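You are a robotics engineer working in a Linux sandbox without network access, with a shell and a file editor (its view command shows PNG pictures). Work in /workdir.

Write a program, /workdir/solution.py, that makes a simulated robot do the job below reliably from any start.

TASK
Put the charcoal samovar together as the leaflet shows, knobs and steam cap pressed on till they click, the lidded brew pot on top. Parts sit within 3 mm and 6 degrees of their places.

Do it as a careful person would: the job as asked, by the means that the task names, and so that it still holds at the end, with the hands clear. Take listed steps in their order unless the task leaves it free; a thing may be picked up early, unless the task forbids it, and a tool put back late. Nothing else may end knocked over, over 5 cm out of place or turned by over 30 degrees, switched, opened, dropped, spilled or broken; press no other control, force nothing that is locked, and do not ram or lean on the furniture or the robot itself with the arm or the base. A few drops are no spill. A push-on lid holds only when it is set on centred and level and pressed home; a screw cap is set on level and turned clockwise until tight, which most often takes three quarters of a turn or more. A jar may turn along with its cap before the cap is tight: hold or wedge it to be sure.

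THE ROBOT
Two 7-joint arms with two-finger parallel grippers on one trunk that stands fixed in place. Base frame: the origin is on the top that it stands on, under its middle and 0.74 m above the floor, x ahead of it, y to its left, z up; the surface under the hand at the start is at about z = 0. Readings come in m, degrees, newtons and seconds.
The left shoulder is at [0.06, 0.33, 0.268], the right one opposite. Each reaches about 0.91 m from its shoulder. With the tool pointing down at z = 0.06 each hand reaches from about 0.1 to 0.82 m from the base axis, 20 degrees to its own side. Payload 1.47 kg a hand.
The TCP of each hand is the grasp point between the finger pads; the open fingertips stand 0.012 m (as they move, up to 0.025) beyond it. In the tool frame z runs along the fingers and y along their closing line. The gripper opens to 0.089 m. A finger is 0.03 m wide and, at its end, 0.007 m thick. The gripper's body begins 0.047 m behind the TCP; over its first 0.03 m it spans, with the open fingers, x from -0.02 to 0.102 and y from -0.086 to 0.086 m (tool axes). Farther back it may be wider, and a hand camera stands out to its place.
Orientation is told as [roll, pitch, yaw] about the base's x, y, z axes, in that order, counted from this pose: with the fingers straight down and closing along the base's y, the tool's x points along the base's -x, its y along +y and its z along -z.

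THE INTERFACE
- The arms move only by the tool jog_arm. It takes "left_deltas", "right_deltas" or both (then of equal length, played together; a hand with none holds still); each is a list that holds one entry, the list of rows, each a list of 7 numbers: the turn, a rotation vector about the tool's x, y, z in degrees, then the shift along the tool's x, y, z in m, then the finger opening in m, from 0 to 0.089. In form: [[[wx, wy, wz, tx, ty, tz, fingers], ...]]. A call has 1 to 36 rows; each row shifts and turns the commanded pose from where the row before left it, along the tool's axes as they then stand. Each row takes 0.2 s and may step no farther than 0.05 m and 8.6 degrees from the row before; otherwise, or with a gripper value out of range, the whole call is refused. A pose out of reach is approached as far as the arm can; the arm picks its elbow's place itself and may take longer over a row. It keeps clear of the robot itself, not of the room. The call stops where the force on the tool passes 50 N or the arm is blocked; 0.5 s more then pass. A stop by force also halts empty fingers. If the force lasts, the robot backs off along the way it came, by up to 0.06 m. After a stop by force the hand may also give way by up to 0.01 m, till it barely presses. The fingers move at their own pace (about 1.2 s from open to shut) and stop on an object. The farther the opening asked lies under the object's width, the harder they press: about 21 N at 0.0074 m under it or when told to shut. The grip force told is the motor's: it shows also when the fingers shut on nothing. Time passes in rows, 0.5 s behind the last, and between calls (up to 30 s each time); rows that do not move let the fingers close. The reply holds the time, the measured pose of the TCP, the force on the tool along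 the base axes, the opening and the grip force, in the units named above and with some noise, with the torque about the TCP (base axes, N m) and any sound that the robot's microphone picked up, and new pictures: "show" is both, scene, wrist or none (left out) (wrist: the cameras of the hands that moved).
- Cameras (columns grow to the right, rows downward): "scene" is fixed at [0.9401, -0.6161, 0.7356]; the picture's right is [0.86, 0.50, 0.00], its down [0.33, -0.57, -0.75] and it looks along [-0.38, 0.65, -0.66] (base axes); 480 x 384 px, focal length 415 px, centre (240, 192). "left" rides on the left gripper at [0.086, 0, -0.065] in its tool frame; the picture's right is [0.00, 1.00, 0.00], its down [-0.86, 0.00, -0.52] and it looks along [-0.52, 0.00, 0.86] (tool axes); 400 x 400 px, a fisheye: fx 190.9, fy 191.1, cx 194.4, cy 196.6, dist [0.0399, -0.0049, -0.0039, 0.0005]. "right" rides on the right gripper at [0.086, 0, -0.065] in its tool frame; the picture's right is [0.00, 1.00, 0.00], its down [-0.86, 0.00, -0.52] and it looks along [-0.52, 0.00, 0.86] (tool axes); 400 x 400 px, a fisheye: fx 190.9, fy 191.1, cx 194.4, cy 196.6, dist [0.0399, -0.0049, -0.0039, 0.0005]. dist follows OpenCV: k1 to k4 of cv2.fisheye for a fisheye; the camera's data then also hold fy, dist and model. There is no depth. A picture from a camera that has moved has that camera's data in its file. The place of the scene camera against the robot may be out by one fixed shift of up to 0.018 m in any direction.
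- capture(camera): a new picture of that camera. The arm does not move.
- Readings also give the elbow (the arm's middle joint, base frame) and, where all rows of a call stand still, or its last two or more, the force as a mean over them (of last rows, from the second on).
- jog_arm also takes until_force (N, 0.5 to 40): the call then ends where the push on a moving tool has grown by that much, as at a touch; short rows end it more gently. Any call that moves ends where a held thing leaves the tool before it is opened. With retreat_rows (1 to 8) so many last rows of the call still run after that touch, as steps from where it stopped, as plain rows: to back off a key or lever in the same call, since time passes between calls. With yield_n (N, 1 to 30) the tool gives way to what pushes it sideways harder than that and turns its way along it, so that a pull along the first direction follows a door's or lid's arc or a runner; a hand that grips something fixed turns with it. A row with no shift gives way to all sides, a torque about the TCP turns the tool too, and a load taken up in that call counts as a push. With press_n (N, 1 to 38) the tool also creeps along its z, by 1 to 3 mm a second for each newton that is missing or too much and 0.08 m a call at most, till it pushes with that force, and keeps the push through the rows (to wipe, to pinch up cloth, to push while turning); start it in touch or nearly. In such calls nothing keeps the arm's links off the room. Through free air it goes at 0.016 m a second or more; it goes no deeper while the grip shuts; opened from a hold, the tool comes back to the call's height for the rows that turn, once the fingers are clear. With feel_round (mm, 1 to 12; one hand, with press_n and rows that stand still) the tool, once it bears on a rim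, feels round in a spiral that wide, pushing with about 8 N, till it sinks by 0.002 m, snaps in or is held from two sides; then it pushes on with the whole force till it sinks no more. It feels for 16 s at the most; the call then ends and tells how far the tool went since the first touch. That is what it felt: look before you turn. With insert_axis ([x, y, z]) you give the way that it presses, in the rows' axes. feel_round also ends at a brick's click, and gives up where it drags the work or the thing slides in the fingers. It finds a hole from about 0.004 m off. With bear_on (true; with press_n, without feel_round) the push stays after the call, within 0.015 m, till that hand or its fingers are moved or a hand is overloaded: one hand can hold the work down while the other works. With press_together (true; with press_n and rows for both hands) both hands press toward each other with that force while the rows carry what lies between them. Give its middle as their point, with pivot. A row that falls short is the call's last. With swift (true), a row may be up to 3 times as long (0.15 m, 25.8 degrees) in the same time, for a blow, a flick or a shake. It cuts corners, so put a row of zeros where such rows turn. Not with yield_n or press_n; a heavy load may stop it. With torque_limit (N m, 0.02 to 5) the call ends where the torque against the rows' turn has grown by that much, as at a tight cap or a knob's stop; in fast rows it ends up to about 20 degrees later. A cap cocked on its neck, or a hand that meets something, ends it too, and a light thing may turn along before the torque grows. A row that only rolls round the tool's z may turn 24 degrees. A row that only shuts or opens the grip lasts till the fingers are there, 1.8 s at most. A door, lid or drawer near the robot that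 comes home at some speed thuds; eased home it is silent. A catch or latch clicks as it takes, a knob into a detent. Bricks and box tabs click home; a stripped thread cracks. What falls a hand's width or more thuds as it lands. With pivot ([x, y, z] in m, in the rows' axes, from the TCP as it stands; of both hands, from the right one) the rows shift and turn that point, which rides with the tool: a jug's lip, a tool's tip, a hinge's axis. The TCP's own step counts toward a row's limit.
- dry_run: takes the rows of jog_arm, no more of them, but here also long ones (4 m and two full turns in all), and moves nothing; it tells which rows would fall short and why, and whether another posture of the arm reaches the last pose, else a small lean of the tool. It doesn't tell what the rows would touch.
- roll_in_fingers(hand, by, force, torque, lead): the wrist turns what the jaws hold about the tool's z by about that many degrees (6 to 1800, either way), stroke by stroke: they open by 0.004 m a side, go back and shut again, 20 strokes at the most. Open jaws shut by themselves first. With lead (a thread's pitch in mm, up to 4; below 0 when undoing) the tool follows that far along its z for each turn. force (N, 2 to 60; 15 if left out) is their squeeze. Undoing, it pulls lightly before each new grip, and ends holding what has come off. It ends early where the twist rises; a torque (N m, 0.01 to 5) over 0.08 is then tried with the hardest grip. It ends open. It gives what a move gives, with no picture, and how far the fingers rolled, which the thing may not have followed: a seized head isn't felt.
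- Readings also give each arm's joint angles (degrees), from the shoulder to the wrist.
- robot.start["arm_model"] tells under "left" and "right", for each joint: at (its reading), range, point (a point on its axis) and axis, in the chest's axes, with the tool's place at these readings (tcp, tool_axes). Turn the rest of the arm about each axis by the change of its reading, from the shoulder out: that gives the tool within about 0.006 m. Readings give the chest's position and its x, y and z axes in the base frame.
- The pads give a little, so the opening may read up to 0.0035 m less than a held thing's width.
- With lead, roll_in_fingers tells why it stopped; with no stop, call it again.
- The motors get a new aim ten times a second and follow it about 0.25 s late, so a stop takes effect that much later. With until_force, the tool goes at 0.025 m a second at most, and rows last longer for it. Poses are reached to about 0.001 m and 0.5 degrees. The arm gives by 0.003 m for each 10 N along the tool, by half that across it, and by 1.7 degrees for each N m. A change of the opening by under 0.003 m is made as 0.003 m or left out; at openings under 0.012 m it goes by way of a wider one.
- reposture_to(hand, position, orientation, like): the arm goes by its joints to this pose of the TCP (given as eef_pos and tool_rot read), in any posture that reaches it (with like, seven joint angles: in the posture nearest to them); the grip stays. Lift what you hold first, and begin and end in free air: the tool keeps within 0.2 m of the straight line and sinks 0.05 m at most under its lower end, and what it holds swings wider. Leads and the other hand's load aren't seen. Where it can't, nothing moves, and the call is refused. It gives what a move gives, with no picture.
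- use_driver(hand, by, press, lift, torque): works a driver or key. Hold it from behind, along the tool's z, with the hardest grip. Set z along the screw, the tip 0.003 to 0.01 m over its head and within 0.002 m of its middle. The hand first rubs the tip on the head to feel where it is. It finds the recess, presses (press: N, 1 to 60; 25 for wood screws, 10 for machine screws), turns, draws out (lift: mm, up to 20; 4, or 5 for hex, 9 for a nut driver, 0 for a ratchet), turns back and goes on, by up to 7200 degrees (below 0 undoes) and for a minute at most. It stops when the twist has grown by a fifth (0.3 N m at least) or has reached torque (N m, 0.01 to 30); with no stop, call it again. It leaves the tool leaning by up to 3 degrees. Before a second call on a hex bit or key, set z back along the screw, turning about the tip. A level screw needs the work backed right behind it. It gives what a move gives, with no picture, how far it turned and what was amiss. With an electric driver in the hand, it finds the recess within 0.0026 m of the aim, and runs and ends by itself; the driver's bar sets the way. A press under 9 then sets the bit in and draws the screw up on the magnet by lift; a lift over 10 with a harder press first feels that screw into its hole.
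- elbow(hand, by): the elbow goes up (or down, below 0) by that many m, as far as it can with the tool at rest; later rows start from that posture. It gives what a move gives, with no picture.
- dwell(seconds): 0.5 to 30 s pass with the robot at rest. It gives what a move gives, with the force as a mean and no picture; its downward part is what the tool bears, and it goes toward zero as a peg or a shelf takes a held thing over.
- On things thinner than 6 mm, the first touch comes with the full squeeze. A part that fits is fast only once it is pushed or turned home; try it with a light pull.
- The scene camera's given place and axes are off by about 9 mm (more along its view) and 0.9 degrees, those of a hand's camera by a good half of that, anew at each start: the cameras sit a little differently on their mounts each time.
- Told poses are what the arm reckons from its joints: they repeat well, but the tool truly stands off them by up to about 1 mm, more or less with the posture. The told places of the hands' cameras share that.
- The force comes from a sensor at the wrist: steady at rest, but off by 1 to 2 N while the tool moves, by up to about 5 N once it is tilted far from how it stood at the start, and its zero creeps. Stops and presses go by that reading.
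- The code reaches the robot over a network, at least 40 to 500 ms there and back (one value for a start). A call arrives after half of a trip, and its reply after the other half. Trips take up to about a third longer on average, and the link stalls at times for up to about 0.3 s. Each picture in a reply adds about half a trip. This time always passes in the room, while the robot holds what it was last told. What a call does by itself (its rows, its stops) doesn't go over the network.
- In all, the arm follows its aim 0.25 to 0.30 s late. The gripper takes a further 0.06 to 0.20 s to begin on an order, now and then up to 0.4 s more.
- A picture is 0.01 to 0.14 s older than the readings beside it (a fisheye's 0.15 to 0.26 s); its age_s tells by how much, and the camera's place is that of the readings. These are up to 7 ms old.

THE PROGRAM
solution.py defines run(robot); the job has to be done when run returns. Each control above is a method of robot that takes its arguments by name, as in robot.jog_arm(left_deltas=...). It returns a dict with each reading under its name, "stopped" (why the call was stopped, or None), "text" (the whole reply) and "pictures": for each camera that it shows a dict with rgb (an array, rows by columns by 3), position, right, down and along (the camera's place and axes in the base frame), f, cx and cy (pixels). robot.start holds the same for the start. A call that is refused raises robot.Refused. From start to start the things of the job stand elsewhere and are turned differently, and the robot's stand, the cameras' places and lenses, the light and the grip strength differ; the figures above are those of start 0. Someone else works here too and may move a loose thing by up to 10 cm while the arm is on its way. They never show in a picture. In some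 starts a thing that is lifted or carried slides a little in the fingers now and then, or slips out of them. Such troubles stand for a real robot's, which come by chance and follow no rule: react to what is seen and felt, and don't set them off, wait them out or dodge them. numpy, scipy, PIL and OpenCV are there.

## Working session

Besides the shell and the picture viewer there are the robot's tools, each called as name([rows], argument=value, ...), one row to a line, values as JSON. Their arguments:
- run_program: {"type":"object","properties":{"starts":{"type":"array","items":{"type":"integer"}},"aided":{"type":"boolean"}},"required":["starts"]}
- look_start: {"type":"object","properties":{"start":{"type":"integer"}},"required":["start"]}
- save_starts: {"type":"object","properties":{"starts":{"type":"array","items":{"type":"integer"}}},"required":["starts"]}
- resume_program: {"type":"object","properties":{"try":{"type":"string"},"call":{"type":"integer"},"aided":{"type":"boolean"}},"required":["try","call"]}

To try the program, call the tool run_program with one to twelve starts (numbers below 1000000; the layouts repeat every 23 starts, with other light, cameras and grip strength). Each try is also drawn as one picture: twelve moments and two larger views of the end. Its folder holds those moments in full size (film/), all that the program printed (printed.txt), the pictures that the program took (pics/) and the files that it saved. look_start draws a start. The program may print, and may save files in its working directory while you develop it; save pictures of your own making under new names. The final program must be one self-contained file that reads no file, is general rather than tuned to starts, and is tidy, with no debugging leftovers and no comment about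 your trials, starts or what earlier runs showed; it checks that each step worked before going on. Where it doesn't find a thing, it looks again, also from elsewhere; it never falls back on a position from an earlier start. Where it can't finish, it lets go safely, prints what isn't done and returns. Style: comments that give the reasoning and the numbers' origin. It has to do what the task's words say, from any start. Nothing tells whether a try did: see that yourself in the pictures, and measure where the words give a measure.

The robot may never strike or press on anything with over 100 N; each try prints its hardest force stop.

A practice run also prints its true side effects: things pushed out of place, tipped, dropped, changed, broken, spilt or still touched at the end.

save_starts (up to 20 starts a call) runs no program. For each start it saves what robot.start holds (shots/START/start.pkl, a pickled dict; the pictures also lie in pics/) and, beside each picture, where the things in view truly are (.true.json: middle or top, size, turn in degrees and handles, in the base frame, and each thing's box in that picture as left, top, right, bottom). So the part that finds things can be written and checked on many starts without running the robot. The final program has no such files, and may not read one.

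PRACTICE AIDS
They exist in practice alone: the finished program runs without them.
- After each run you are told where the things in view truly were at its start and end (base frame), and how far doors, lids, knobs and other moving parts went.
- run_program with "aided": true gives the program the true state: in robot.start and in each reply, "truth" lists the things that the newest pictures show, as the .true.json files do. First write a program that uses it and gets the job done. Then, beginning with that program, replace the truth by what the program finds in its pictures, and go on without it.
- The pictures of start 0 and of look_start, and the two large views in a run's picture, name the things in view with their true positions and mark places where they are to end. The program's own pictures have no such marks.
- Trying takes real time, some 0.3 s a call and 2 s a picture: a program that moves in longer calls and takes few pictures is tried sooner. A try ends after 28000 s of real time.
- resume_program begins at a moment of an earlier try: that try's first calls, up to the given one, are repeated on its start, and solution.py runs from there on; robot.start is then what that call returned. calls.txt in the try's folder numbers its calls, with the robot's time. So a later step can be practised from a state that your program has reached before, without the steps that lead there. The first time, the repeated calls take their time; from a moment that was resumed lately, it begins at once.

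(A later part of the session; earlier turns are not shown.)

```bash
cd /workdir && cat src/60_plan.py src/55_scene.py
```

```text
# ---------------------------------------------------------------- planning grasps and views
# Costs are in one measure: 1 is about as bad as a joint at its limit or a gap that has all but closed.

HOVER = 0.045  # the open hand stops this far back from a grasp to look
LIFT = 0.025   # a part goes straight up by this much first, which takes the key out of its holder
MOST_LEAN = 62  # at more the gripper's side meets the table

# Where a part can be pinched: the height on its axis and the width there, how far the fingertips should reach past
# that point (all mm), the directions of the closing line, and a cost. Holds by the ends are for tight places.
AROUND = [heading(azimuth) for azimuth in range(0, 360, 15)]
HOLDS = {GRIP: [(0, 18, 7, AROUND, 0), (0, 55, 7, (Z, -Z), 1.5)],
         KEY: [(38.2, 5.8, 10, (Y, -Y), 0), (38.2, 31.8, 7, (X, -X), 0.5), (38.2, 31.8, 4.5, (X, -X), 0.7)],
         FLUE: [(107, 32, 12, AROUND, 0.2), (13, 32, 12, AROUND, 0.2), (60, 32, 12, AROUND, 0)],
         LID: [(26, 43.2, 6.5, AROUND, 0)],
         CAP: [(11, 16.8, 6, AROUND, 0), (4, 16.8, 6, AROUND, 0.2), (8.85, 17.7, 6, (Z, -Z), 1)],
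         KNOB: [(16.6, 19.6, 7.5, AROUND, 0), (4, 17.2, 5, AROUND, 0.5), (10.4, 20.8, 6, (Z, -Z), 1)],
         CROWN: [(28.6, 58, 8.6, AROUND, 0), (4, 41.6, 5, AROUND, 0.5), (17, 34, 12, (Z, -Z), 1)],
         POT: [(32, 58, 12, AROUND, 0)],
         POT_LID: [(20, 13.6, 5.5, AROUND, 0), (8, 40, 6, AROUND, 0.5)]}

Grasp = namedtuple('Grasp', 'pose width cost')  # pose: of the tool, in the part's frame
Placing = namedtuple('Placing', 'cost pose opening')  # pose: of the part
Plan = namedtuple('Plan', 'cost arm grasp opening placing')


@cache
def grasps_of(kind):
    """The holds with the hand pitched about the closing line, and with the part in the middle of the pads or near
    a corner of them, which lets a leaning hand come closer to the ground."""
    grasps = []
    for height, width, depth, lines, cost in HOLDS[kind]:
        frames = [Pose(Z * height * MM, swing(Y, line)) for line in lines]
        for pitch, side, past in product(range(0, 360, 10), (0, 5, -5, 9.5, -9.5, 12, -12), {depth, min(depth - 2, 5)}):
            R = turn(Y * pitch) @ DOWN
            tool = Pose(-R @ (side * MM, 0, tip_of(width * MM) - past * MM), R)
            grasps += [Grasp(frame @ tool, width * MM, cost + (side / 15) ** 2 + 0.05 * (depth - past)) for frame in frames]
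    return grasps


def symmetries(kind, period=None):
    """The turns of a part about its middle that change nothing."""
    return [Pose().nudged(np.r_[0, 0, 0, flip, 0, 0], kind.middle) @ Pose(R=turn(Z * spin))
            for flip in (0, 180)[:1 + kind.reversible] for spin in range(0, 360, period or kind.period or 15)]


def lean_cost(downward, easy=MOST_LEAN):
    lean = np.degrees(np.arccos(np.clip(downward, -1, 1)))
    return np.where(lean <= min(1.35 * easy, MOST_LEAN), (lean / easy) ** 2, np.inf)


class Destination:
    """Where a part may be put: in any of the attitudes at any of the level sites, each a pose with a cost."""

    def __init__(self, space, attitudes, sites, easy_lean, rise):
        self.space, self.easy_lean, self.rise, self.known = space, easy_lean, rise, {}
        self.attitudes, self.sites = attitudes, sorted(sites, key=lambda site: site[0])
        self.costs = np.array([cost for cost, _ in attitudes])
        self.ups = np.array([pose.R[2] for _, pose in attitudes])

    def priors(self, axes):
        """The cost of each attitude for a tool that points along these axes of the part."""
        return lean_cost(-axes @ self.ups.T, self.easy_lean) + self.costs

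    def visit(self, arm, tool, width):
        """The cost of setting down with the tool at that pose, and the opening to let go with."""
        key = arm.name, width, *np.round(tool.p, 4), *np.round(tool.R.ravel(), 2)
            # Where a corner of the pads meets the ground first, the part may fall the last few millimetres.
            fall = max(MM - self.space.height(tool, hand_at(width)), 0)
            cost, opening = fall / 0.004 if fall < 0.006 else np.inf, None
            tool = tool.shifted(Z * fall)
            for pose in (tool, tool.shifted(Z * self.rise)):
                if cost < np.inf:
                    cost += self.space.strain(arm, pose) / 2
            if cost < np.inf:
                narrowness, opening = self.space.access(tool, width, self.rise, (0.012, 0.007))
                cost += narrowness
            self.known[key] = cost, opening

    def best(self, arm, grasp, limit=np.inf, now=None):
        """The best placing under the limit for a part in that grasp, or None; near the tool's pose now, if given."""
        priors, best = self.priors(grasp.pose.axis), None
        for k in np.argsort(priors):
            for site_cost, site in self.sites:
                pose = site @ self.attitudes[k][1]
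                cost, tool = priors[k] + site_cost, pose @ grasp.pose
                if cost >= limit - 0.05:
                    break
                if now:
                    cost += np.linalg.norm(turn_of(now.R.T @ tool.R)) / 40 + span(now.p, tool.p) / 0.05
                if cost < limit:
                    more, opening = self.visit(arm, tool, grasp.width)
                    if cost + more < limit:
                        best, limit = Placing(cost + more, pose, opening), cost + more
        return best


def onto(scene, part, seat):
    """A part's seat as a destination. The part comes in from above all that is built, and the hand stays near
    upright. The key alone, which hardly stands by itself, may be brought straight from lying with a leaning hand."""
    kind = part.kind
    rise = scene.top + 0.02 - Thing(kind, seat).cloud[:, 2].min()
    return Destination(scene.space(part), [(0, Pose(R=seat.R) @ s) for s in symmetries(kind)], [(0, Pose(seat.p))],
                       MOST_LEAN if kind is KEY else 32, rise)


def aside(scene, part, arms, tilts, bound_for):
    """A free spot on a board as a destination, for the part tilted in one of these ways (cost, degrees). The spot is
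    within easy reach of the arm that is nearest now, and of the other if only that can go on to where it is bound."""
    kind = part.kind
    attitudes = []
    for (cost, tilt), spin in product(tilts, symmetries(kind, 15)):
        pose = Pose(R=turn(X * tilt)) @ spin
        attitudes.append((cost, pose.shifted(-at_height(pose(kind.middle), pose(kind.cloud)[:, 2].min()))))
    half = np.array(BOARD_HALF) * MM - kind.high[1] - 0.025
    spots = np.vstack([board.pose(at_height(lattice(-half, half, 0.015).reshape(-1, 2), BOARD_TOP * MM))
                       for board in scene.boards])
    taken = np.vstack([thing.cloud for thing in scene.things(*scene.boards)])
    room = KDTree(taken[:, :2]).query(spots[:, :2])[0] - span(attitudes[-1][1](kind.cloud), 0).max()
    costs = np.where(room > 0.008, np.maximum(1 - room / 0.06, 0) ** 2, np.inf) + span(spots, part.middle)
    arm = min(arms, key=lambda arm: span(arm.chain.shoulder, part.middle))
    for carrier in [arm] if span(arm.chain.shoulder, bound_for) < 0.68 else arms:
        costs += np.maximum(span(spots, carrier.chain.shoulder) - 0.56, 0) / 0.05
    space, sites = scene.space(part), []
    # A site is turned so that a hand can lean over it from the side to which the part's top is tilted.
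    leaning = Pose(0.035 * Z, turn(X * 45) @ turn(Z * 90) @ DOWN)
    while len(sites) < 48 and costs.min() < np.inf:
        spot, cost = spots[costs.argmin()], costs.min()
        costs[span(spots, spot) < 0.05] = np.inf
        for yaw in (0, 30, 150, 180, 210, 330):
            site = Pose(spot, turn(Z * (bearing(spot - arm.chain.shoulder) + yaw)))
            ease = min(space.strain(arm, tool) + 2 - space.room(tool, hand_at(0.04), most=0.02) / 0.01
                       for tool in (site @ leaning, site @ leaning @ Pose(R=turn(Z * 180))))
            sites.append((cost + min(ease, 1.5), site))
    return Destination(space, attitudes, sites, MOST_LEAN, LIFT)


def resting_places(scene, arms, part, bound_for):
    """Where a part can be put to be taken anew, and whether that rights it: on its foot, or else on its side.
    A squat part may be let go somewhat tilted, by 0.4 of the angle at which it would topple."""
    kind = part.kind
    if kind is not GRIP:
        foot = kind.cloud[kind.cloud[:, 2] < 0.2 * MM, 0].max()
        tilts = [(1.5, 0)] if kind is KEY else [(0, 0), (0.5, 0.4 * bearing((kind.middle[2], foot)))]
        yield aside(scene, part, arms, tilts, bound_for), part.tipped
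    if part.tipped or kind is KEY:
        tilts = [(0, 90 if kind.reversible else 85)] + [(0.5, 120)] * (kind in (KNOB, CAP))
        yield aside(scene, part, arms, tilts, bound_for), False


def plan_move(scene, arms, part, destination, limit=np.inf):
    """The best arm, grasp and placing to bring the part to the destination at a cost under the limit, or None."""
    space, own = scene.space(part), Space([part], scene.floor)
    grasps = grasps_of(part.kind)
    axes = np.array([grasp.pose.axis for grasp in grasps])
    # A part that is held far to one side of its middle would swing down in the fingers.
    levers = span(part.pose([grasp.pose(Z * tip_of(grasp.width)) for grasp in grasps]), part.middle)
    picking = (np.array([grasp.cost for grasp in grasps]) + lean_cost(-axes @ part.pose.R[2])
               + (np.maximum(levers - 0.02, 0) / 0.02) ** 2)
    priors = picking + destination.priors(axes).min(1) + (destination.sites or [(np.inf,)])[0][0]
    best = Plan(limit, *[None] * 4)
    for k in np.argsort(priors):
        if priors[k] >= best.cost - 0.15:
            break
        grasp = grasps[k]
        tool = part.pose @ grasp.pose
        if space.height(tool, hand_at(grasp.width)) < 0.0007 or own.room(tool, hand_at(grasp.width + 0.0015)) <= 0:
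            continue
        narrowness = None
        for arm in arms:
            strain = sum(space.strain(arm, pose) for pose in (tool, tool.shifted(-HOVER * tool.axis))) / 2
            if priors[k] + strain >= best.cost:
                continue
            if narrowness is None:
                narrowness, opening = space.access(tool, grasp.width, 2 * LIFT, (0.02, 0.011, 0.006))
                if opening and own.room(tool, hand_at(opening), np.linspace(0, -HOVER, 6)[:, None] * tool.axis) < MM:
                    narrowness = np.inf
            cost = picking[k] + strain + narrowness
            if cost < best.cost and (placing := destination.best(arm, grasp, best.cost - cost)):
                best = Plan(cost + placing.cost, arm, grasp, opening, placing)
    return best if best.arm else None


def plan_press(scene, arms, part):
    """The arm and the tool pose with which the shut fingertips rest on top of a part.
    A hand that has to lean touches with the outer edge of one tip, 7 mm from the middle."""
    destination, options = onto(scene, part, part.pose), []
    for arm, lean in product(arms, range(-30, 31, 10)):
        R = turn(X * lean) @ DOWN
        contact = (0, -0.007 * np.sign(lean), tip_of(0))
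        grasp = Grasp(Pose(Z * part.kind.high[2] - R @ contact, R), 0, 0)
        if placing := destination.best(arm, grasp):
            options.append((placing.cost + 0.3 * arm.parked, arm, placing.pose @ grasp.pose))
    if not options:
        raise Trouble(f'no hand can get at the {part.kind.name} to press it')
    return min(options, key=lambda option: option[0])[1:]


def viewpoints(scene, arm, target, distance, count, elevations, subject=None):
    """Up to count tool poses from which the camera sees the target from different sides, in an order that turns
    the wrist one way. subject is the thing that is looked at."""
    space, hiders = scene.space(), scene.things(subject)
    outward = np.cross(unit(at_height(target - arm.chain.shoulder, 0)), Z)
    options = []
    for yaw, elevation, farther, lean in product(range(0, 360, 20), elevations, (1, 1.3, 1.7), (0, 15, 30)):
        direction = turn(Z * yaw) @ turn(Y * elevation) @ -X
        R = turn(outward * lean) @ turn(Z * yaw) @ DOWN
        if angle(R @ LENS.axis, -direction) < 35:
            cost = 2 * (farther - 1) + lean / 40 + abs(elevation - elevations[0]) / 40
            options.append((cost, direction, Pose(target + farther * distance * direction - R @ LENS.p, R)))

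    @cache
    def cost_of(k):
        cost, direction, tool = options[k]
        eye, hand = tool(LENS.p), hand_at(WIDE)
        if (space.height(tool, hand) < 0.015 or space.strain(arm, tool) == np.inf or space.room(tool, hand, most=0.015) < 0.015
                or hand.cast(LENS.p, -direction[None] @ tool.R, 0.005)[0] < np.inf):
            return np.inf
        rays = unit(target + 0.008 * SIGHTS[::20] - eye)
        hidden = np.min([np.full(len(rays), 9)] + [thing.cast(eye, rays)[0] for thing in hiders], 0)
        return cost + space.strain(arm, tool) + 3 * np.mean(hidden < np.linalg.norm(target - eye) - 0.02)

    chosen = []
    spacing = min(55, 170 / count)
    for _ in range(count):
        crowding = [sum(4 * max(1 - angle(direction, options[j][1]) / spacing, 0) ** 2 for j in chosen)
                    for _, direction, _ in options]
        best, least = None, 5
        for k in sorted(range(len(options)), key=lambda k: options[k][0] + crowding[k]):
            if options[k][0] + crowding[k] < least - 0.05 and cost_of(k) + crowding[k] < least:
                best, least = k, cost_of(k) + crowding[k]
        chosen += [] if best is None else [best]
    poses = sorted((options[k][2] for k in set(chosen)), key=lambda tool: arm.chain.solve(tool)[6])
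    return poses if arm.read('joint angles')[6] < 0 else poses[::-1]


def plan_route(scene, arm, goal, opening):
    """The lowest way to the goal: straight up to a first pose, by the joints to a second (given with its joint
    angles), straight down. Since anything may have been moved by 10 cm, it passes over the height of the standing
    flue, and over the samovar's within that much of it."""
    chain, space = arm.chain, scene.space()
    hands = Hand(arm.width, arm.load), Hand(arm.width if arm.load else opening, arm.load)

    def raised(pose, hand, height):
        """Where the arm can't reach so high, or something overhangs, the pose is drawn back as well."""
        low, needed = chain.solve(pose), space.room(pose, hand, most=0.002)
        inward, back = unit(at_height(chain.shoulder - pose.p, 0)), -at_height(pose.axis, 0)
        for aside_by in (0 * Z, 0.03 * inward, 0.06 * back, 0.06 * inward, 0.12 * back, 0.1 * inward, *0.06 * np.array(AROUND[::3])):
            shift = Z * max(height - pose.p[2], 0) + aside_by
            q = chain.solve(pose.shifted(shift))
            if (q is not None and q[3] > 22 and q[5] > 8 and abs(q[6]) < 172 and (low is None or abs(q[6] - low[6]) < 90)
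                    and space.room(pose, hand, np.linspace(0, 1, 10)[1:, None] * shift, 0.002) >= needed - 0.001):
                return pose.shifted(shift), q
        return None

    def clear(q):
        tool, hand = chain.forward(q)[0], hands[1]
        corners = tool(hand.corners)
        if scene.samovar:
            near = span(corners, scene.samovar.pose.p) < 0.2
            if (corners[:, 2] < np.where(near, scene.top, 0.13) + 0.015).any():
                return False
        return space.height(tool, hand) > 0.015 and space.room(tool, hand, most=0.02) == 0.02 and space.link_room(chain, q) > 0

    for height in np.arange(min(arm.pose.p[2], goal.p[2]), 0.45, 0.025):
        up, down = raised(arm.pose, hands[0], height), raised(goal, hands[1], height)
        if up and down and all(map(clear, np.linspace(up[1], down[1], int(abs(down[1] - up[1])[:6].max() / 2
                                                                          + abs(down[1] - up[1])[6] / 15) + 2))):
            return up[0], *down
    raise Trouble(f'the {arm.name} arm finds no free way')
# ---------------------------------------------------------------- what is known of the table

class Scene:
    """The things as they are believed to lie. Parts are loose, placed on the samovar, or in a hand and in no list."""

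    def __init__(self):
        self.samovar = self.leaflet = self.fixtures = None
        self.boards, self.loose, self.placed = [], [], []
        self.whole = SAMOVAR

    def things(self, *but):
        known = [self.samovar, self.leaflet, self.fixtures, *self.boards, *self.loose, *self.placed]
        return [thing for thing in known if thing and thing not in but]

    @property
    def assembly(self):
        """The samovar and what is on it, as one thing."""
        return Thing(self.whole, self.samovar.pose)

    @property
    def top(self):
        return self.whole.high[2]

    def set_placed(self, parts):
        self.placed = parts
        pieces = [piece.moved(self.samovar.pose.inv @ part.pose) for part in parts for piece in part.kind.shape.pieces]
        self.whole = Kind(SAMOVAR.name, SAMOVAR.shape.pieces + pieces, 2, period=360)

    def move_samovar(self, pose):
        change = pose @ self.samovar.pose.inv
        for thing in [self.samovar] + self.placed:
            thing.pose = change @ thing.pose

    def ground(self, points):
        """The height of the table or board under points."""
        height = np.zeros(points.shape[:-1])
        for board in self.boards:
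            local = abs(board.pose.inv(points))
            height[(local[..., 0] < BOARD_HALF[0] * MM) & (local[..., 1] < BOARD_HALF[1] * MM)] = BOARD_TOP * MM
        return height

    def floor(self, points):
        """How low a hand may go. Before the things are found, it stays over the samovar's 0.15 m and, near the
        robot, over the leaflet's 0.265 m. Later it keeps over the tea glasses that stand beyond the left board."""
        if not self.boards:
            return np.where(points[..., 0] < FIELD[0, 0] + 0.02, 0.275, 0.155)
        beyond = points[..., 1] > max(board.pose.p[1] for board in self.boards) + 0.26
        return np.where(beyond, 0.11, self.ground(points))

    def space(self, *but):
        return Space(self.things(*but), self.floor)


class Space:
    """The room that some things and the floor leave for a hand and its arm."""

    EASY = 0.008  # more room than this round the hand is no gain

    def __init__(self, things, floor):
        self.floor, self.strains = floor, {}
        self.points = np.asfortranarray(np.vstack([np.zeros((0, 3))] + [thing.cloud for thing in things]))
        # The leaflet is found to within a centimetre or so, and a touch high up could tip it.
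        self.slack = np.concatenate([[]] + [np.minimum(thing.cloud[:, 2] / 12, 0.015) * (thing.kind is LEAFLET)
                                            for thing in things])
        self.tall = np.flatnonzero(self.points[:, 2] > 0.08)[::5]

    def height(self, tool, hand):
        """Of the hand's lowest corner over the floor."""
        corners = tool(hand.corners)
        return (corners[:, 2] - self.floor(corners)).min()

    def room(self, tool, hand, shifts=((0, 0, 0),), most=EASY):
        """The narrowest gap between the things and the hand at that pose, shifted in these ways."""
        shifts = np.array(shifts) @ tool.R
        local = tool.R.T @ (self.points.T - tool.p[:, None])

        def within(points, slack, low, high):
            outside = np.maximum(low[:, None] - points, points - high[:, None])
            return np.flatnonzero(np.maximum(np.maximum(*outside[:2]), outside[2]) < most + slack)

        near = within(local, self.slack, hand.low + shifts.min(0), hand.high + shifts.max(0))
        local, slack = local[:, near], self.slack[near]
        for shift in shifts:
            if most > 0:
                near = within(local, slack, hand.low + shift, hand.high + shift)
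                most = (hand.distance(local[:, near].T - shift) - slack[near]).min(initial=most)
        return most

    def link_room(self, chain, joints):
        """The narrowest gap between the things and the arm's links, which are 55 mm in radius."""
        room = 1
        for a, b in pairwise(chain.forward(joints)[1][[0, 2, 3, 4, 6]]):
            off = self.points[self.tall] - a
            off -= np.clip(off @ (b - a) / ((b - a) @ (b - a)), 0, 1)[:, None] * (b - a)
            room = (np.linalg.norm(off, axis=1) - self.slack[self.tall] - 0.055).min(initial=room)
        return room

    def strain(self, arm, tool):
        """0 for an easy posture, growing towards the limits, inf beyond them. The limits keep off the stretched
        elbow, the straight wrist (where the arm flips), the ends of the joints' ranges, the things and the parked
        hand. A hand that leans sideways needs some of the last joint's range to rise. Like poses share one answer."""
        key = arm.name, *np.round(tool.p / 0.01), *np.round(tool.R.ravel() / 0.03)
        if key not in self.strains:
            q = arm.chain.solve(tool)
            margins = np.array([-1] if q is None else [
                q[3] - 30, 172 - q[3], q[5] - 14, 150 - q[5], 110 - abs(q[4]), 168 - abs(q[6]) - abs(q[4]) / 2,
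                self.link_room(arm.chain, q) / MM, 220 + arm.chain.side * tool.p[1] / MM])
            self.strains[key] = np.inf if margins.min() < 0 else (np.maximum(1 - margins / 25, 0) ** 2).sum()
        return self.strains[key]

    def access(self, tool, width, rise, clearances):
        """The cost of the narrow places for a hand that carries a part straight up or down by rise, and that
        comes or goes along its fingers, opened by one of the clearances; and the best opening."""
        carrying = self.room(tool, hand_at(width), np.arange(0, rise + MM, 0.0125)[:, None] * Z)
        best = np.inf, None
        for k, clearance in enumerate(clearances):
            opening = min(width + clearance, WIDE)
            room = self.room(tool, hand_at(opening), np.linspace(0, -HOVER, 4)[:, None] * tool.axis, carrying)
            cost = (1 - room / self.EASY) ** 2 + 0.3 * k
            if room > 0.001 and cost < best[0]:
                best = cost, opening
            if room == carrying:
                break
        return best
```

```bash
cd /workdir && cat src/10_geometry.py src/20_hand.py src/30_things.py
```

```text
from collections import namedtuple
from copy import copy
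from functools import cache, cached_property
from itertools import pairwise, product

import cv2
import numpy as np
from scipy import ndimage
from scipy.spatial import KDTree
from scipy.spatial.transform import Rotation

MM = 0.001
X, Y, Z = np.eye(3)


# ---------------------------------------------------------------- geometry

def unit(v):
    return v / np.maximum(np.linalg.norm(v, axis=-1, keepdims=True), 1e-12)


def turn(vector):
    """Rotation matrix of a rotation vector in degrees."""
    return cv2.Rodrigues(np.radians(np.asarray(vector, float)))[0]


def turn_of(matrix):
    """Rotation vector, in degrees, of a rotation matrix."""
    return Rotation.from_matrix(matrix).as_rotvec(degrees=True)


def angle(a, b):
    return np.degrees(np.arccos(np.clip(unit(a) @ unit(b), -1, 1)))


def span(a, b):
    """The distance between points as seen from above."""
    return np.linalg.norm((a - b)[..., :2], axis=-1)


def heading(degrees):
    return turn(Z * degrees) @ X


def bearing(v):
    return np.degrees(np.arctan2(v[1], v[0]))


def swing(a, b):
    """The shortest rotation that takes direction a to direction b."""
    axis = np.cross(a, b)
    if np.linalg.norm(axis) < 1e-9:
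        axis = np.cross(a, X if abs(a[0]) < 0.9 else Y)
    return turn(unit(axis) * angle(a, b))


class Pose:
    """A rigid placement: rotation R, then shift p."""

    def __init__(self, p=(0, 0, 0), R=np.eye(3)):
        self.p, self.R = np.array(p, float), np.array(R, float)

    def __matmul__(self, other):
        return Pose(self(other.p), self.R @ other.R)

    def __call__(self, points):
        return np.asarray(points, float) @ self.R.T + self.p

    @property
    def inv(self):
        return Pose(-self.p @ self.R, self.R.T)

    @property
    def axis(self):
        return self.R[:, 2]

    def shifted(self, by):
        return Pose(self.p + by, self.R)

    def nudged(self, step, about=(0, 0, 0)):
        """Shifted by step[:3] and turned by step[3:], in the outer frame's axes, about a point of its own."""
        R = turn(step[3:]) @ self.R
        return Pose(self(about) + step[:3] - R @ about, R)


# ---------------------------------------------------------------- solid models

WOOD, BRASS, BLACK, BROWN, COPPER, WHITE, BLUE, TIN, FLOOR = range(9)


class Lathe:
    """A solid of revolution. The profile is (radius, height) in mm, counterclockwise round the material;
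    a third entry changes the material from that corner on."""

    def __init__(self, material, profile, at=(0, 0, 0), axis=Z):
        self.frame = Pose(np.array(at) * MM, swing(Z, unit(np.array(axis, float))))
        self.corners = np.array([c[:2] for c in profile]) * MM
        self.materials = []
        for corner in profile[:-1]:
            material = corner[2] if len(corner) > 2 else material
            self.materials.append(material)

    def moved(self, pose):
        lathe = copy(self)
        lathe.frame = pose @ self.frame
        return lathe


class Prism:
    """A convex quadrangle (x, z in mm) drawn out from y0 to y1, then turned by R."""

    def __init__(self, material, polygon, y0, y1, R=np.eye(3)):
        self.material = material
        self.ends = [np.array([(x, y, z) for x, z in polygon]) * MM @ R.T for y in (y0, y1)]
        along = unit(self.ends[1][0] - self.ends[0][0])
        sides = unit(np.cross(along, np.roll(self.ends[0], -1, 0) - self.ends[0]))
        sides *= np.sign(((self.ends[0] - self.ends[0].mean(0)) * sides).sum(1))[:, None]
        self.normals = np.vstack([sides, -along, along])
        self.offsets = (self.normals * np.vstack([self.ends[0], self.ends[0][0], self.ends[1][0]])).sum(1)
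        near, far = self.ends
        self.faces = [(near[k - 1], near[k], far[k], far[k - 1]) for k in (1, 2, 3, 0)] + self.ends


def rod(material, radius, start, end):
    axis = np.subtract(end, start)
    length = np.linalg.norm(axis)
    return Lathe(material, [(0, 0), (radius, 0), (radius, length), (0, length)], start, axis)


def block(material, low, high):
    return Prism(material, [(low[0], low[2]), (high[0], low[2]), (high[0], high[2]), (low[0], high[2])],
                 low[1], high[1])


def spread(length, spacing, least=1):
    """Evenly spaced fractions of a line, none at its ends."""
    n = max(least, int(length / spacing + 0.37))
    return (np.arange(n) + 0.5) / n


class Shape:
    """A union of lathes and prisms that can tell its edges from a viewpoint and be hit by rays."""

    def __init__(self, pieces, spacing=1.5):
        self.pieces, self.spacing = pieces, spacing * MM
        self.prisms = [p for p in pieces if isinstance(p, Prism)]
        cones, rims = [], []
        for lathe in pieces:
            if isinstance(lathe, Lathe):
                self._add_lathe(lathe, cones, rims)
        for prism in self.prisms:
            self._add_prism(prism, rims)
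        self.origins = np.array([c[0].p for c in cones]).reshape(-1, 3)
        self.frames = np.array([c[0].R for c in cones]).reshape(-1, 3, 3)
        self.starts, self.ends, self.slopes = (np.array([c[k] for c in cones]).reshape(-1, 2) for k in (1, 2, 3))
        self.materials = np.array([c[4] for c in cones] + [p.material for p in self.prisms])
        self.rims = [np.concatenate(column) for column in zip(*rims)]
        runs = [spread(np.linalg.norm(c[2] - c[1]), self.spacing) for c in cones]
        self.limb_cone = np.repeat(np.arange(len(cones)), [len(r) for r in runs]).astype(int)
        self.limb_run = np.concatenate(runs + [[]])

    def _add_lathe(self, lathe, cones, rims):
        steps = unit(np.diff(lathe.corners, axis=0))
        slopes = np.column_stack([steps[:, 1], -steps[:, 0]])
        for k, material in enumerate(lathe.materials):
            cones.append((lathe.frame, lathe.corners[k], lathe.corners[k + 1], slopes[k], material))
            r, z = lathe.corners[k]
            if r > 0:
                phi = 2 * np.pi * spread(2 * np.pi * r, self.spacing, 12)
                out = np.column_stack([np.cos(phi), np.sin(phi), 0 * phi]) @ lathe.frame.R.T
                axis = lathe.frame.axis
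                sharp = slopes[k] @ slopes[k - 1] < 0.8 or material != lathe.materials[k - 1]
                rims.append((lathe.frame.p + r * out + z * axis, np.cross(axis, out),
                             *(s[0] * out + s[1] * axis for s in (slopes[k - 1], slopes[k])),
                             np.full(len(phi), sharp)))

    def _add_prism(self, prism, rims):
        n = len(prism.ends[0])
        for k in range(n):
            lines = [(prism.ends[0][k], prism.ends[1][k], (k - 1) % n)]
            lines += [(prism.ends[e][k], prism.ends[e][(k + 1) % n], n + e) for e in (0, 1)]
            for a, b, other in lines:
                run = spread(np.linalg.norm(b - a), self.spacing)[:, None]
                ones = np.ones_like(run)
                rims.append((a + run * (b - a), ones * unit(b - a), ones * prism.normals[k],
                             ones * prism.normals[other], np.full(len(run), True)))

    def edges(self, eye):
        """Points, tangents and validity of all creases and contours, hidden ones included."""
        points, tangents, first, second, sharp = self.rims
        front = [((eye - points) * normal).sum(1) > 0 for normal in (first, second)]
        found = [(points, tangents, (front[0] != front[1]) | (sharp & front[0]))]
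        # On a cone the contour lies at the two azimuths where the normal is square to the line of sight.
        local = np.einsum('sij,si->sj', self.frames, eye - self.origins)
        cosine = (((self.slopes * self.starts).sum(1) - self.slopes[:, 1] * local[:, 2])
                  / (self.slopes[:, 0] * np.hypot(local[:, 0], local[:, 1]) + 1e-12))
        c = self.limb_cone
        step = (self.ends - self.starts)[c]
        place = self.starts[c] + self.limb_run[:, None] * step
        for side in (-1, 1):
            phi = np.arctan2(local[:, 1], local[:, 0]) + side * np.arccos(np.clip(cosine, -1, 1))
            out = (self.frames[:, :, 0] * np.cos(phi)[:, None] + self.frames[:, :, 1] * np.sin(phi)[:, None])[c]
            axis = self.frames[c, :, 2]
            found.append((self.origins[c] + place[:, :1] * out + place[:, 1:] * axis,
                          unit(step[:, :1] * out + step[:, 1:] * axis), np.abs(cosine[c]) < 1))
        return [np.concatenate(column) for column in zip(*found)]

    def cast(self, eye, rays):
        """Distance to the first hit of each ray from the eye (inf for a miss), and the material there."""
        hits = []
        if len(self.origins):
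            axes, off = self.frames[:, :, 2], eye - self.origins
            z0, dz = (off * axes).sum(1), rays @ axes.T
            a, b, c = 1 - dz * dz, rays @ off.T - z0 * dz, (off * off).sum(1) - z0 * z0
            nr, nz = self.slopes.T
            rest = (self.slopes * self.starts).sum(1) - nz * z0
            qa, qb = nr * nr * a - (nz * dz) ** 2, nr * nr * b + rest * nz * dz
            root = np.sqrt(np.maximum(qb * qb - qa * (nr * nr * c - rest * rest), 0))
            t = (-qb + np.array([-1, 1])[:, None, None] * root) / np.where(np.abs(qa) < 1e-14, 1e-14, qa)
            dr = np.sqrt(np.maximum((a * t + 2 * b) * t + c, 0)) - self.starts[:, 0]
            dh = z0 + t * dz - self.starts[:, 1]
            run = nr * dh - nz * dr
            good = (t > 0) & (np.abs(nr * dr + nz * dh) < 1e-6) & (run >= 0)
            good &= run <= np.linalg.norm(self.ends - self.starts, axis=1)
            hits.append(np.where(good, t, np.inf).min(0))
        for prism in self.prisms:
            speed = rays @ prism.normals.T + 1e-15
            t = (prism.offsets - prism.normals @ eye) / speed
            enter, leave = np.where(speed < 0, t, 0).max(1), np.where(speed > 0, t, np.inf).min(1)
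            hits.append(np.where((enter < leave) & (enter > 0), enter, np.inf)[:, None])
        hits = np.hstack(hits)
        distance = hits.min(1)
        return distance, np.where(np.isfinite(distance), self.materials[hits.argmin(1)], -1)

    def skin(self, spacing):
        """Points about that far apart on all faces, with their normals, areas and materials."""
        patches = []
        for origin, frame, start, end, slope, material in zip(self.origins, self.frames, self.starts, self.ends,
                                                              self.slopes, self.materials):
            length = np.linalg.norm(end - start)
            runs = spread(length, spacing)
            for k, (r, z) in enumerate(start + runs[:, None] * (end - start)):
                phi = 2 * np.pi * (spread(2 * np.pi * r, spacing, 4) + 0.382 * (k + len(patches)))
                out = np.column_stack([np.cos(phi), np.sin(phi), 0 * phi]) @ frame.T
                patches.append((origin + r * out + z * frame[:, 2], slope[0] * out + slope[1] * frame[:, 2],
                                2 * np.pi * r * length / len(runs), material))
        for prism in self.prisms:
            for (a, b, c, d), normal in zip(prism.faces, prism.normals):
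                u = spread(np.linalg.norm(b - a), spacing)[:, None, None]
                v = spread(np.linalg.norm(d - a), spacing)[None, :, None]
                points = ((1 - v) * (a + u * (b - a)) + v * (d + u * (c - d))).reshape(-1, 3)
                patches.append((points, np.tile(normal, (len(points), 1)),
                                np.linalg.norm(np.cross(c - a, d - b)) / 2, prism.material))
        counts = np.array([len(patch[0]) for patch in patches])
        points, normals, areas, materials = zip(*patches)
        return np.vstack(points), np.vstack(normals), np.repeat(areas / counts, counts), np.repeat(materials, counts)
# ---------------------------------------------------------------- the hand

WIDE = 0.089
LENS = Pose([0.086, 0, -0.065], turn(Y * -31.2) @ turn(Z * 90))  # the hand camera in the tool frame, as told


def tip_of(width):
    """How far the fingertips stand beyond the TCP; measured by touching the table at these openings."""
    return np.interp(width / MM, [0, 20, 30, 50, 70, 89], [24.2, 25, 24.8, 22.9, 18.8, 12.3]) * MM


def bar(start, end, half_thickness, half_depth, across):
    """A box (centre, axes, half sizes) that runs from start to end and is half_depth deep along across."""
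    start, end = np.array(start, float), np.array(end, float)
    along = unit(end - start)
    return ((start + end) / 2, np.column_stack([along, across, np.cross(along, across)]),
            (np.linalg.norm(end - start) / 2, half_depth, half_thickness))


class Hand:
    """The gripper, its camera and the wrist as boxes in the tool frame.
    The sizes (mm) were read off pictures that one hand took of the other. A load adds the box round it."""

    def __init__(self, width, load=None):
        gap, tip, swung = width / MM / 2, tip_of(width) / MM, (width / MM - 20) / 69
        knuckle = (55 + 24 * swung, -43 - 25 * swung)
        boxes = [bar((0, s * (gap + 3.7), tip), (0, s * (gap + 3.7), tip - 42), 3.7, 15.3, X) for s in (-1, 1)]
        for s in (-1, 1):
            root = (0, s * (gap + 10), tip - 44)
            boxes += [bar((0, s * (gap + 10), tip - 8), (0, s * (gap + 10), tip - 48), 5, 9, X),
                      bar(root, (0, s * (knuckle[0] + 4), knuckle[1] - 2), 9, 8, X),
                      bar((0, s * knuckle[0], knuckle[1] + 6), (0, s * 45, -88), 9, 7, X),
                      bar(root, (0, s * 19, -70), 8, 14, X)]
        boxes += [bar((2, 0, -46), (2, 0, -90), 52, 27, X), bar((0, 0, -90), (0, 0, -155), 49, 36, X),
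                  bar((-45, 0, -79), (-45, 0, -121), 17, 14, X), bar((85, 0, -67), (101, 0, -95), 16, 16, Y),
                  bar((34, 0, -123), (88, 0, -87), 7, 8, Y), bar((0, 8, -155), (0, 8, -180), 47, 39, X),
                  bar((0, 0, -180), (0, 0, -290), 42, 42, X)]
        if load:
            low, high = load.kind.low, load.kind.high
            boxes.append((load.pose((low + high) / 2) / MM, load.pose.R, (high - low) / 2 / MM))
        self.centres, self.axes, self.halves = (np.array(column, float) for column in zip(*boxes))
        self.centres *= MM
        self.halves *= MM
        self.stacked = self.axes.transpose(1, 0, 2).reshape(3, -1)
        self.offsets = np.einsum('bi,bij->bj', self.centres, self.axes)
        arms = np.array(list(product((-1, 1), repeat=3))) * self.halves[:, None]
        self.corners = (self.centres[:, None] + np.einsum('bij,bkj->bki', self.axes, arms)).reshape(-1, 3)
        self.low, self.high = self.corners.min(0), self.corners.max(0)

    def distance(self, points):
        """From each point to the nearest box."""
        local = self.stacked.T @ points.T - self.offsets.reshape(-1, 1)
        outside = np.maximum(np.abs(local) - self.halves.reshape(-1, 1), 0) ** 2
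        return np.sqrt((outside[::3] + outside[1::3] + outside[2::3]).min(0))

    def cast(self, eye, rays, grow=0.0007):
        """Distance along each ray to the hand; the camera's own housing is left out for an eye at the lens."""
        start = (eye @ self.stacked).reshape(-1, 3) - self.offsets
        slow = 1 / ((rays @ self.stacked).reshape(-1, *self.halves.shape) + 1e-15)
        middle, half = -start * slow, (self.halves + grow) * np.abs(slow)
        enter, leave = (middle - half).max(2), (middle + half).min(2)
        return np.where((enter < leave) & (enter > 0.025), enter, np.inf).min(1)


hand_at = cache(Hand)
# ---------------------------------------------------------------- the things of the job
# All sizes are in mm and were fitted to the edges in close pictures. A part's origin is the middle of its
# underside, with z up as it is to sit and x and y as the samovar's.

def sphere_points(n):
    z = 2 * (np.arange(n) + 0.5) / n - 1
    phi = np.arange(n) * np.pi * (3 - np.sqrt(5))
    return np.column_stack([np.sqrt(1 - z * z) * np.cos(phi), np.sqrt(1 - z * z) * np.sin(phi), z])


SIGHTS = sphere_points(200)


class Kind:
    """What all things of one kind share. period: the turn about z after which it looks the same, 0 if round.
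    reversible: it looks the same end over end. cloud: surface points to keep the hand off."""

    def __init__(self, name, pieces, spacing, period=0, reversible=False):
        self.name, self.period, self.reversible = name, period, reversible
        self.shape = Shape(pieces, spacing)
        self.cloud = np.vstack([self.shape.skin(2.5 * spacing * MM)[0], self.shape.rims[0][::2]])
        self.low, self.high = self.cloud.min(0), self.cloud.max(0)
        self.middle = Z * (self.low[2] + self.high[2]) / 2
        self.radius = np.linalg.norm(self.cloud - self.middle, axis=1).max()

    @cached_property
    def dots(self):
        """A few hundred surface points, their materials, and the area each shows to each of the SIGHTS."""
        points, normals, areas, materials = self.shape.skin(np.sqrt(self.shape.skin(self.radius)[2].sum() / 300))
        shown = []
        for sight in SIGHTS:
            eye = self.middle + sight
            reach = np.linalg.norm(points - eye, axis=1)
            first = self.shape.cast(eye, (points - eye) / reach[:, None])[0]
            shown.append(np.maximum(normals @ sight, 0) * areas * (first > reach - 0.0003))
        shown = np.array(shown, np.float32)
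        used = shown.max(0) > 0
        return points[used], materials[used], shown[:, used]


class Thing:
    """A thing of some kind where it is believed to be."""

    def __init__(self, kind, pose):
        self.kind, self.pose = kind, pose

    @property
    def middle(self):
        return self.pose(self.kind.middle)

    @property
    def cloud(self):
        return self.pose(self.kind.cloud)

    @property
    def tipped(self):
        return (abs(self.pose.axis[2]) if self.kind.reversible else self.pose.axis[2]) < 0.7

    def cast(self, eye, rays):
        """Distance to the first hit of each ray (inf for a miss), and the material there."""
        distance, material = np.full(len(rays), np.inf), np.full(len(rays), -1)
        off = self.middle - eye
        near = np.flatnonzero(off @ off - np.maximum(rays @ off, 0) ** 2 < (self.kind.radius + MM) ** 2)
        for batch in np.array_split(near, len(near) // 4000 + 1) if len(near) else ():
            distance[batch], material[batch] = self.kind.shape.cast(self.pose.inv(eye), rays[batch] @ self.pose.R)
        return distance, material


def samovar_body():
    return [Lathe(BRASS, [(0, 18), (32, 18), (22, 32), (22, 52), (39.3, 62.6), (57.9, 87.3), (58.5, 109.5),
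                          (57.2, 127.3), (50.5, 143), (52, 147), (52, 150), (46.6, 150, TIN), (52, 120), (49, 90),
                          (42, 66.4), (19.5, 66.4), (19.5, 81), (18.9, 81), (16.4, 73), (16.4, 66.4), (0, 66.4)])]


def samovar_fittings():
    """The square foot, the tap at -y and the two forks with their notched seats."""
    pieces = [block(BRASS, (-47.4, -47.4, 13), (47.4, 47.4, 18.5)),
              Lathe(BRASS, [(0, 67), (9.75, 67), (9.75, 90), (6.5, 90), (5.7, 87.5, BLACK), (5.7, 70), (0, 70)],
                    (0, -88, 0)),
              rod(BRASS, 3.2, (0, -40, 73.5), (0, -81, 73.5)), rod(BRASS, 3.7, (0, -95, 80.4), (0, -109.7, 70.6)),
              rod(BRASS, 3.7, (0, -109.7, 70.6), (0, -110.6, 57))]
    for R in (np.eye(3), turn(Z * 180)):
        for y in (-23.5, 23.5):
            pieces.append(rod(BRASS, 2.6, R @ (50, y, 120), R @ (95.2, y, 120)))
            pieces += [Prism(BRASS, [(88 + s * 3.5, 120), (88 + s * 7.9, 120), (88 + s * 7.9, 135), (88 + s * 3.5, 130)],
                             y - 2, y + 2, R) for s in (-1, 1)]
    return pieces


def tube(material, inner, outer, low, high, at=(0, 0, 0), axis=Z):
    return Lathe(material, [(inner, low), (outer, low), (outer, high), (inner, high), (inner, low)], at, axis)


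BODY = Kind('samovar body', samovar_body(), 2)
FITTINGS = Kind('foot, tap and forks', samovar_fittings(), 2)
SAMOVAR = Kind('samovar', samovar_body() + samovar_fittings(), 2, period=360)
GRIP = Kind('wooden grip', [
    Lathe(BRASS, [(0, -27.5), (3, -27.5), (3, -20, BROWN), (6, -20), (9, -15), (9, 15), (6, 20), (3, 20, BRASS),
                  (3, 27.5), (0, 27.5)])], 1.2, reversible=True)
KEY = Kind('tap key', [
    Lathe(BRASS, [(0, 0), (2.8, 0), (4.5, 2), (4.5, 17.5), (9, 17.5), (9, 20), (3.6, 22), (0, 22)]),
    *[tube(BRASS, 3.3, 6.9, -2.9, 2.9, (x, 0, 38.2 + z), Y) for x, z in ((9, 0), (-9, 0), (0, 8.2), (0, -8.2))]],
    1, period=180)
FLUE = Kind('flue', [
    Lathe(COPPER, [(12.8, 0), (14.8, 0), (16, 2), (16, 118), (14.8, 120), (12.8, 120, BLACK), (12.8, 0)])],
    2, reversible=True)
PINS = Kind('pins and vent', [rod(BRASS, 1.5, (40, 0, 14.5), (40, 0, 21)), rod(BRASS, 1.5, (-40, 0, 14.5), (-40, 0, 21)),
                              rod(BRASS, 3.4, (0, 40, 14.5), (0, 40, 21.2))], 0.8)
LID = Kind('ring lid', [
    Lathe(BRASS, [(19, 0), (43, 0), (46, 7), (53, 7), (54, 8.5), (54, 10), (42.4, 14), (21.6, 17.6), (21.6, 32),
                  (16.5, 32), (16.5, 3.4), (19, 0)]), *PINS.shape.pieces], 1.5, period=360)
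CAP = Kind('steam cap', [
    Lathe(BRASS, [(5, 0), (8.4, 0), (8.4, 14.5), (3, 17.7), (0, 17.7), (0, 10, BLACK), (5, 10), (5, 0)])], 0.8)
KNOB = Kind('lid knob', [
    Lathe(BLACK, [(3, 0), (8.1, 0), (8.6, 10), (9.8, 15), (9.8, 18.3), (4, 20.8), (0, 20.8), (0, 10), (3, 10), (3, 0)])],
    0.8)
CROWN = Kind('crown', [
    Lathe(BRASS, [(18.5, 0), (20.8, 0), (20.8, 8), (29, 23.3), (29, 34), (24.4, 34), (22.6, 30), (22.6, 24.5),
                  (17.8, 21), (17.2, 3), (18.5, 0)])], 1.5)
POT = Kind('brew pot', [
    Lathe(WHITE, [(0, 0), (21.2, 0), (22.5, 11.3), (26.6, 19.9), (28.9, 25.2, BLUE), (28.9, 33, WHITE), (28.6, 39.8),
                  (21.1, 52), (15.6, 52, BLACK), (15.6, 46), (24, 30), (15, 8), (0, 8)]),
    rod(WHITE, 5, (-24, 0, 20.4), (-39.6, 0, 31)), rod(WHITE, 3.3, (-39.6, 0, 31), (-47.9, 0, 50.2)),
    *[rod(WHITE, 2.9, (a[0], 0, a[1]), (b[0], 0, b[1]))
      for a, b in pairwise([(23, 44.6), (42.8, 45.2), (46.6, 32.8), (42.7, 25.9), (26, 21)])]], 1.5, period=360)
POT_LID = Kind('pot lid', [
    Lathe(WHITE, [(0, 0), (13, 0), (15, 2), (15, 7), (20, 7), (20, 9), (12, 12), (5.5, 13.5, BLUE), (6.8, 16),
                  (6.8, 24.5), (4, 26), (0, 26)])], 1.2)

BOARD_HALF, BOARD_TOP = (120, 145), 10
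BOARD = Kind('board', [block(WOOD, (-BOARD_HALF[0], -BOARD_HALF[1], 0), (*BOARD_HALF, BOARD_TOP))], 3, period=180)
BOARD.cloud = BOARD.shape.rims[0]  # its top counts as ground
FIXTURES = Kind('holders and rails', [
    tube(WOOD, 16.3, 21.3, 10, 22, (-70, 90, 0)), tube(WOOD, 4.8, 10, 10, 29, (70, 90, 0)),
    *[block(WOOD, (x - 2.6, -110, 10), (x + 2.6, -80.5, 15)) for x in (-62.5, -37.5, 37.5, 62.5)]], 2)
LEAFLET = Kind('leaflet', [
    block(WHITE, (-210, -96.5, 0), (210, 96.5, 1)),
    Prism(WHITE, [(-96.5, 0), (-93, 0), (34, 263), (31, 265)], -210, 210, turn(Z * 90))], 5, period=360)
LEAFLET.cloud = LEAFLET.cloud[LEAFLET.cloud[:, 2] > 0.025]  # parts may lie against its foot, where a touch is harmless
```

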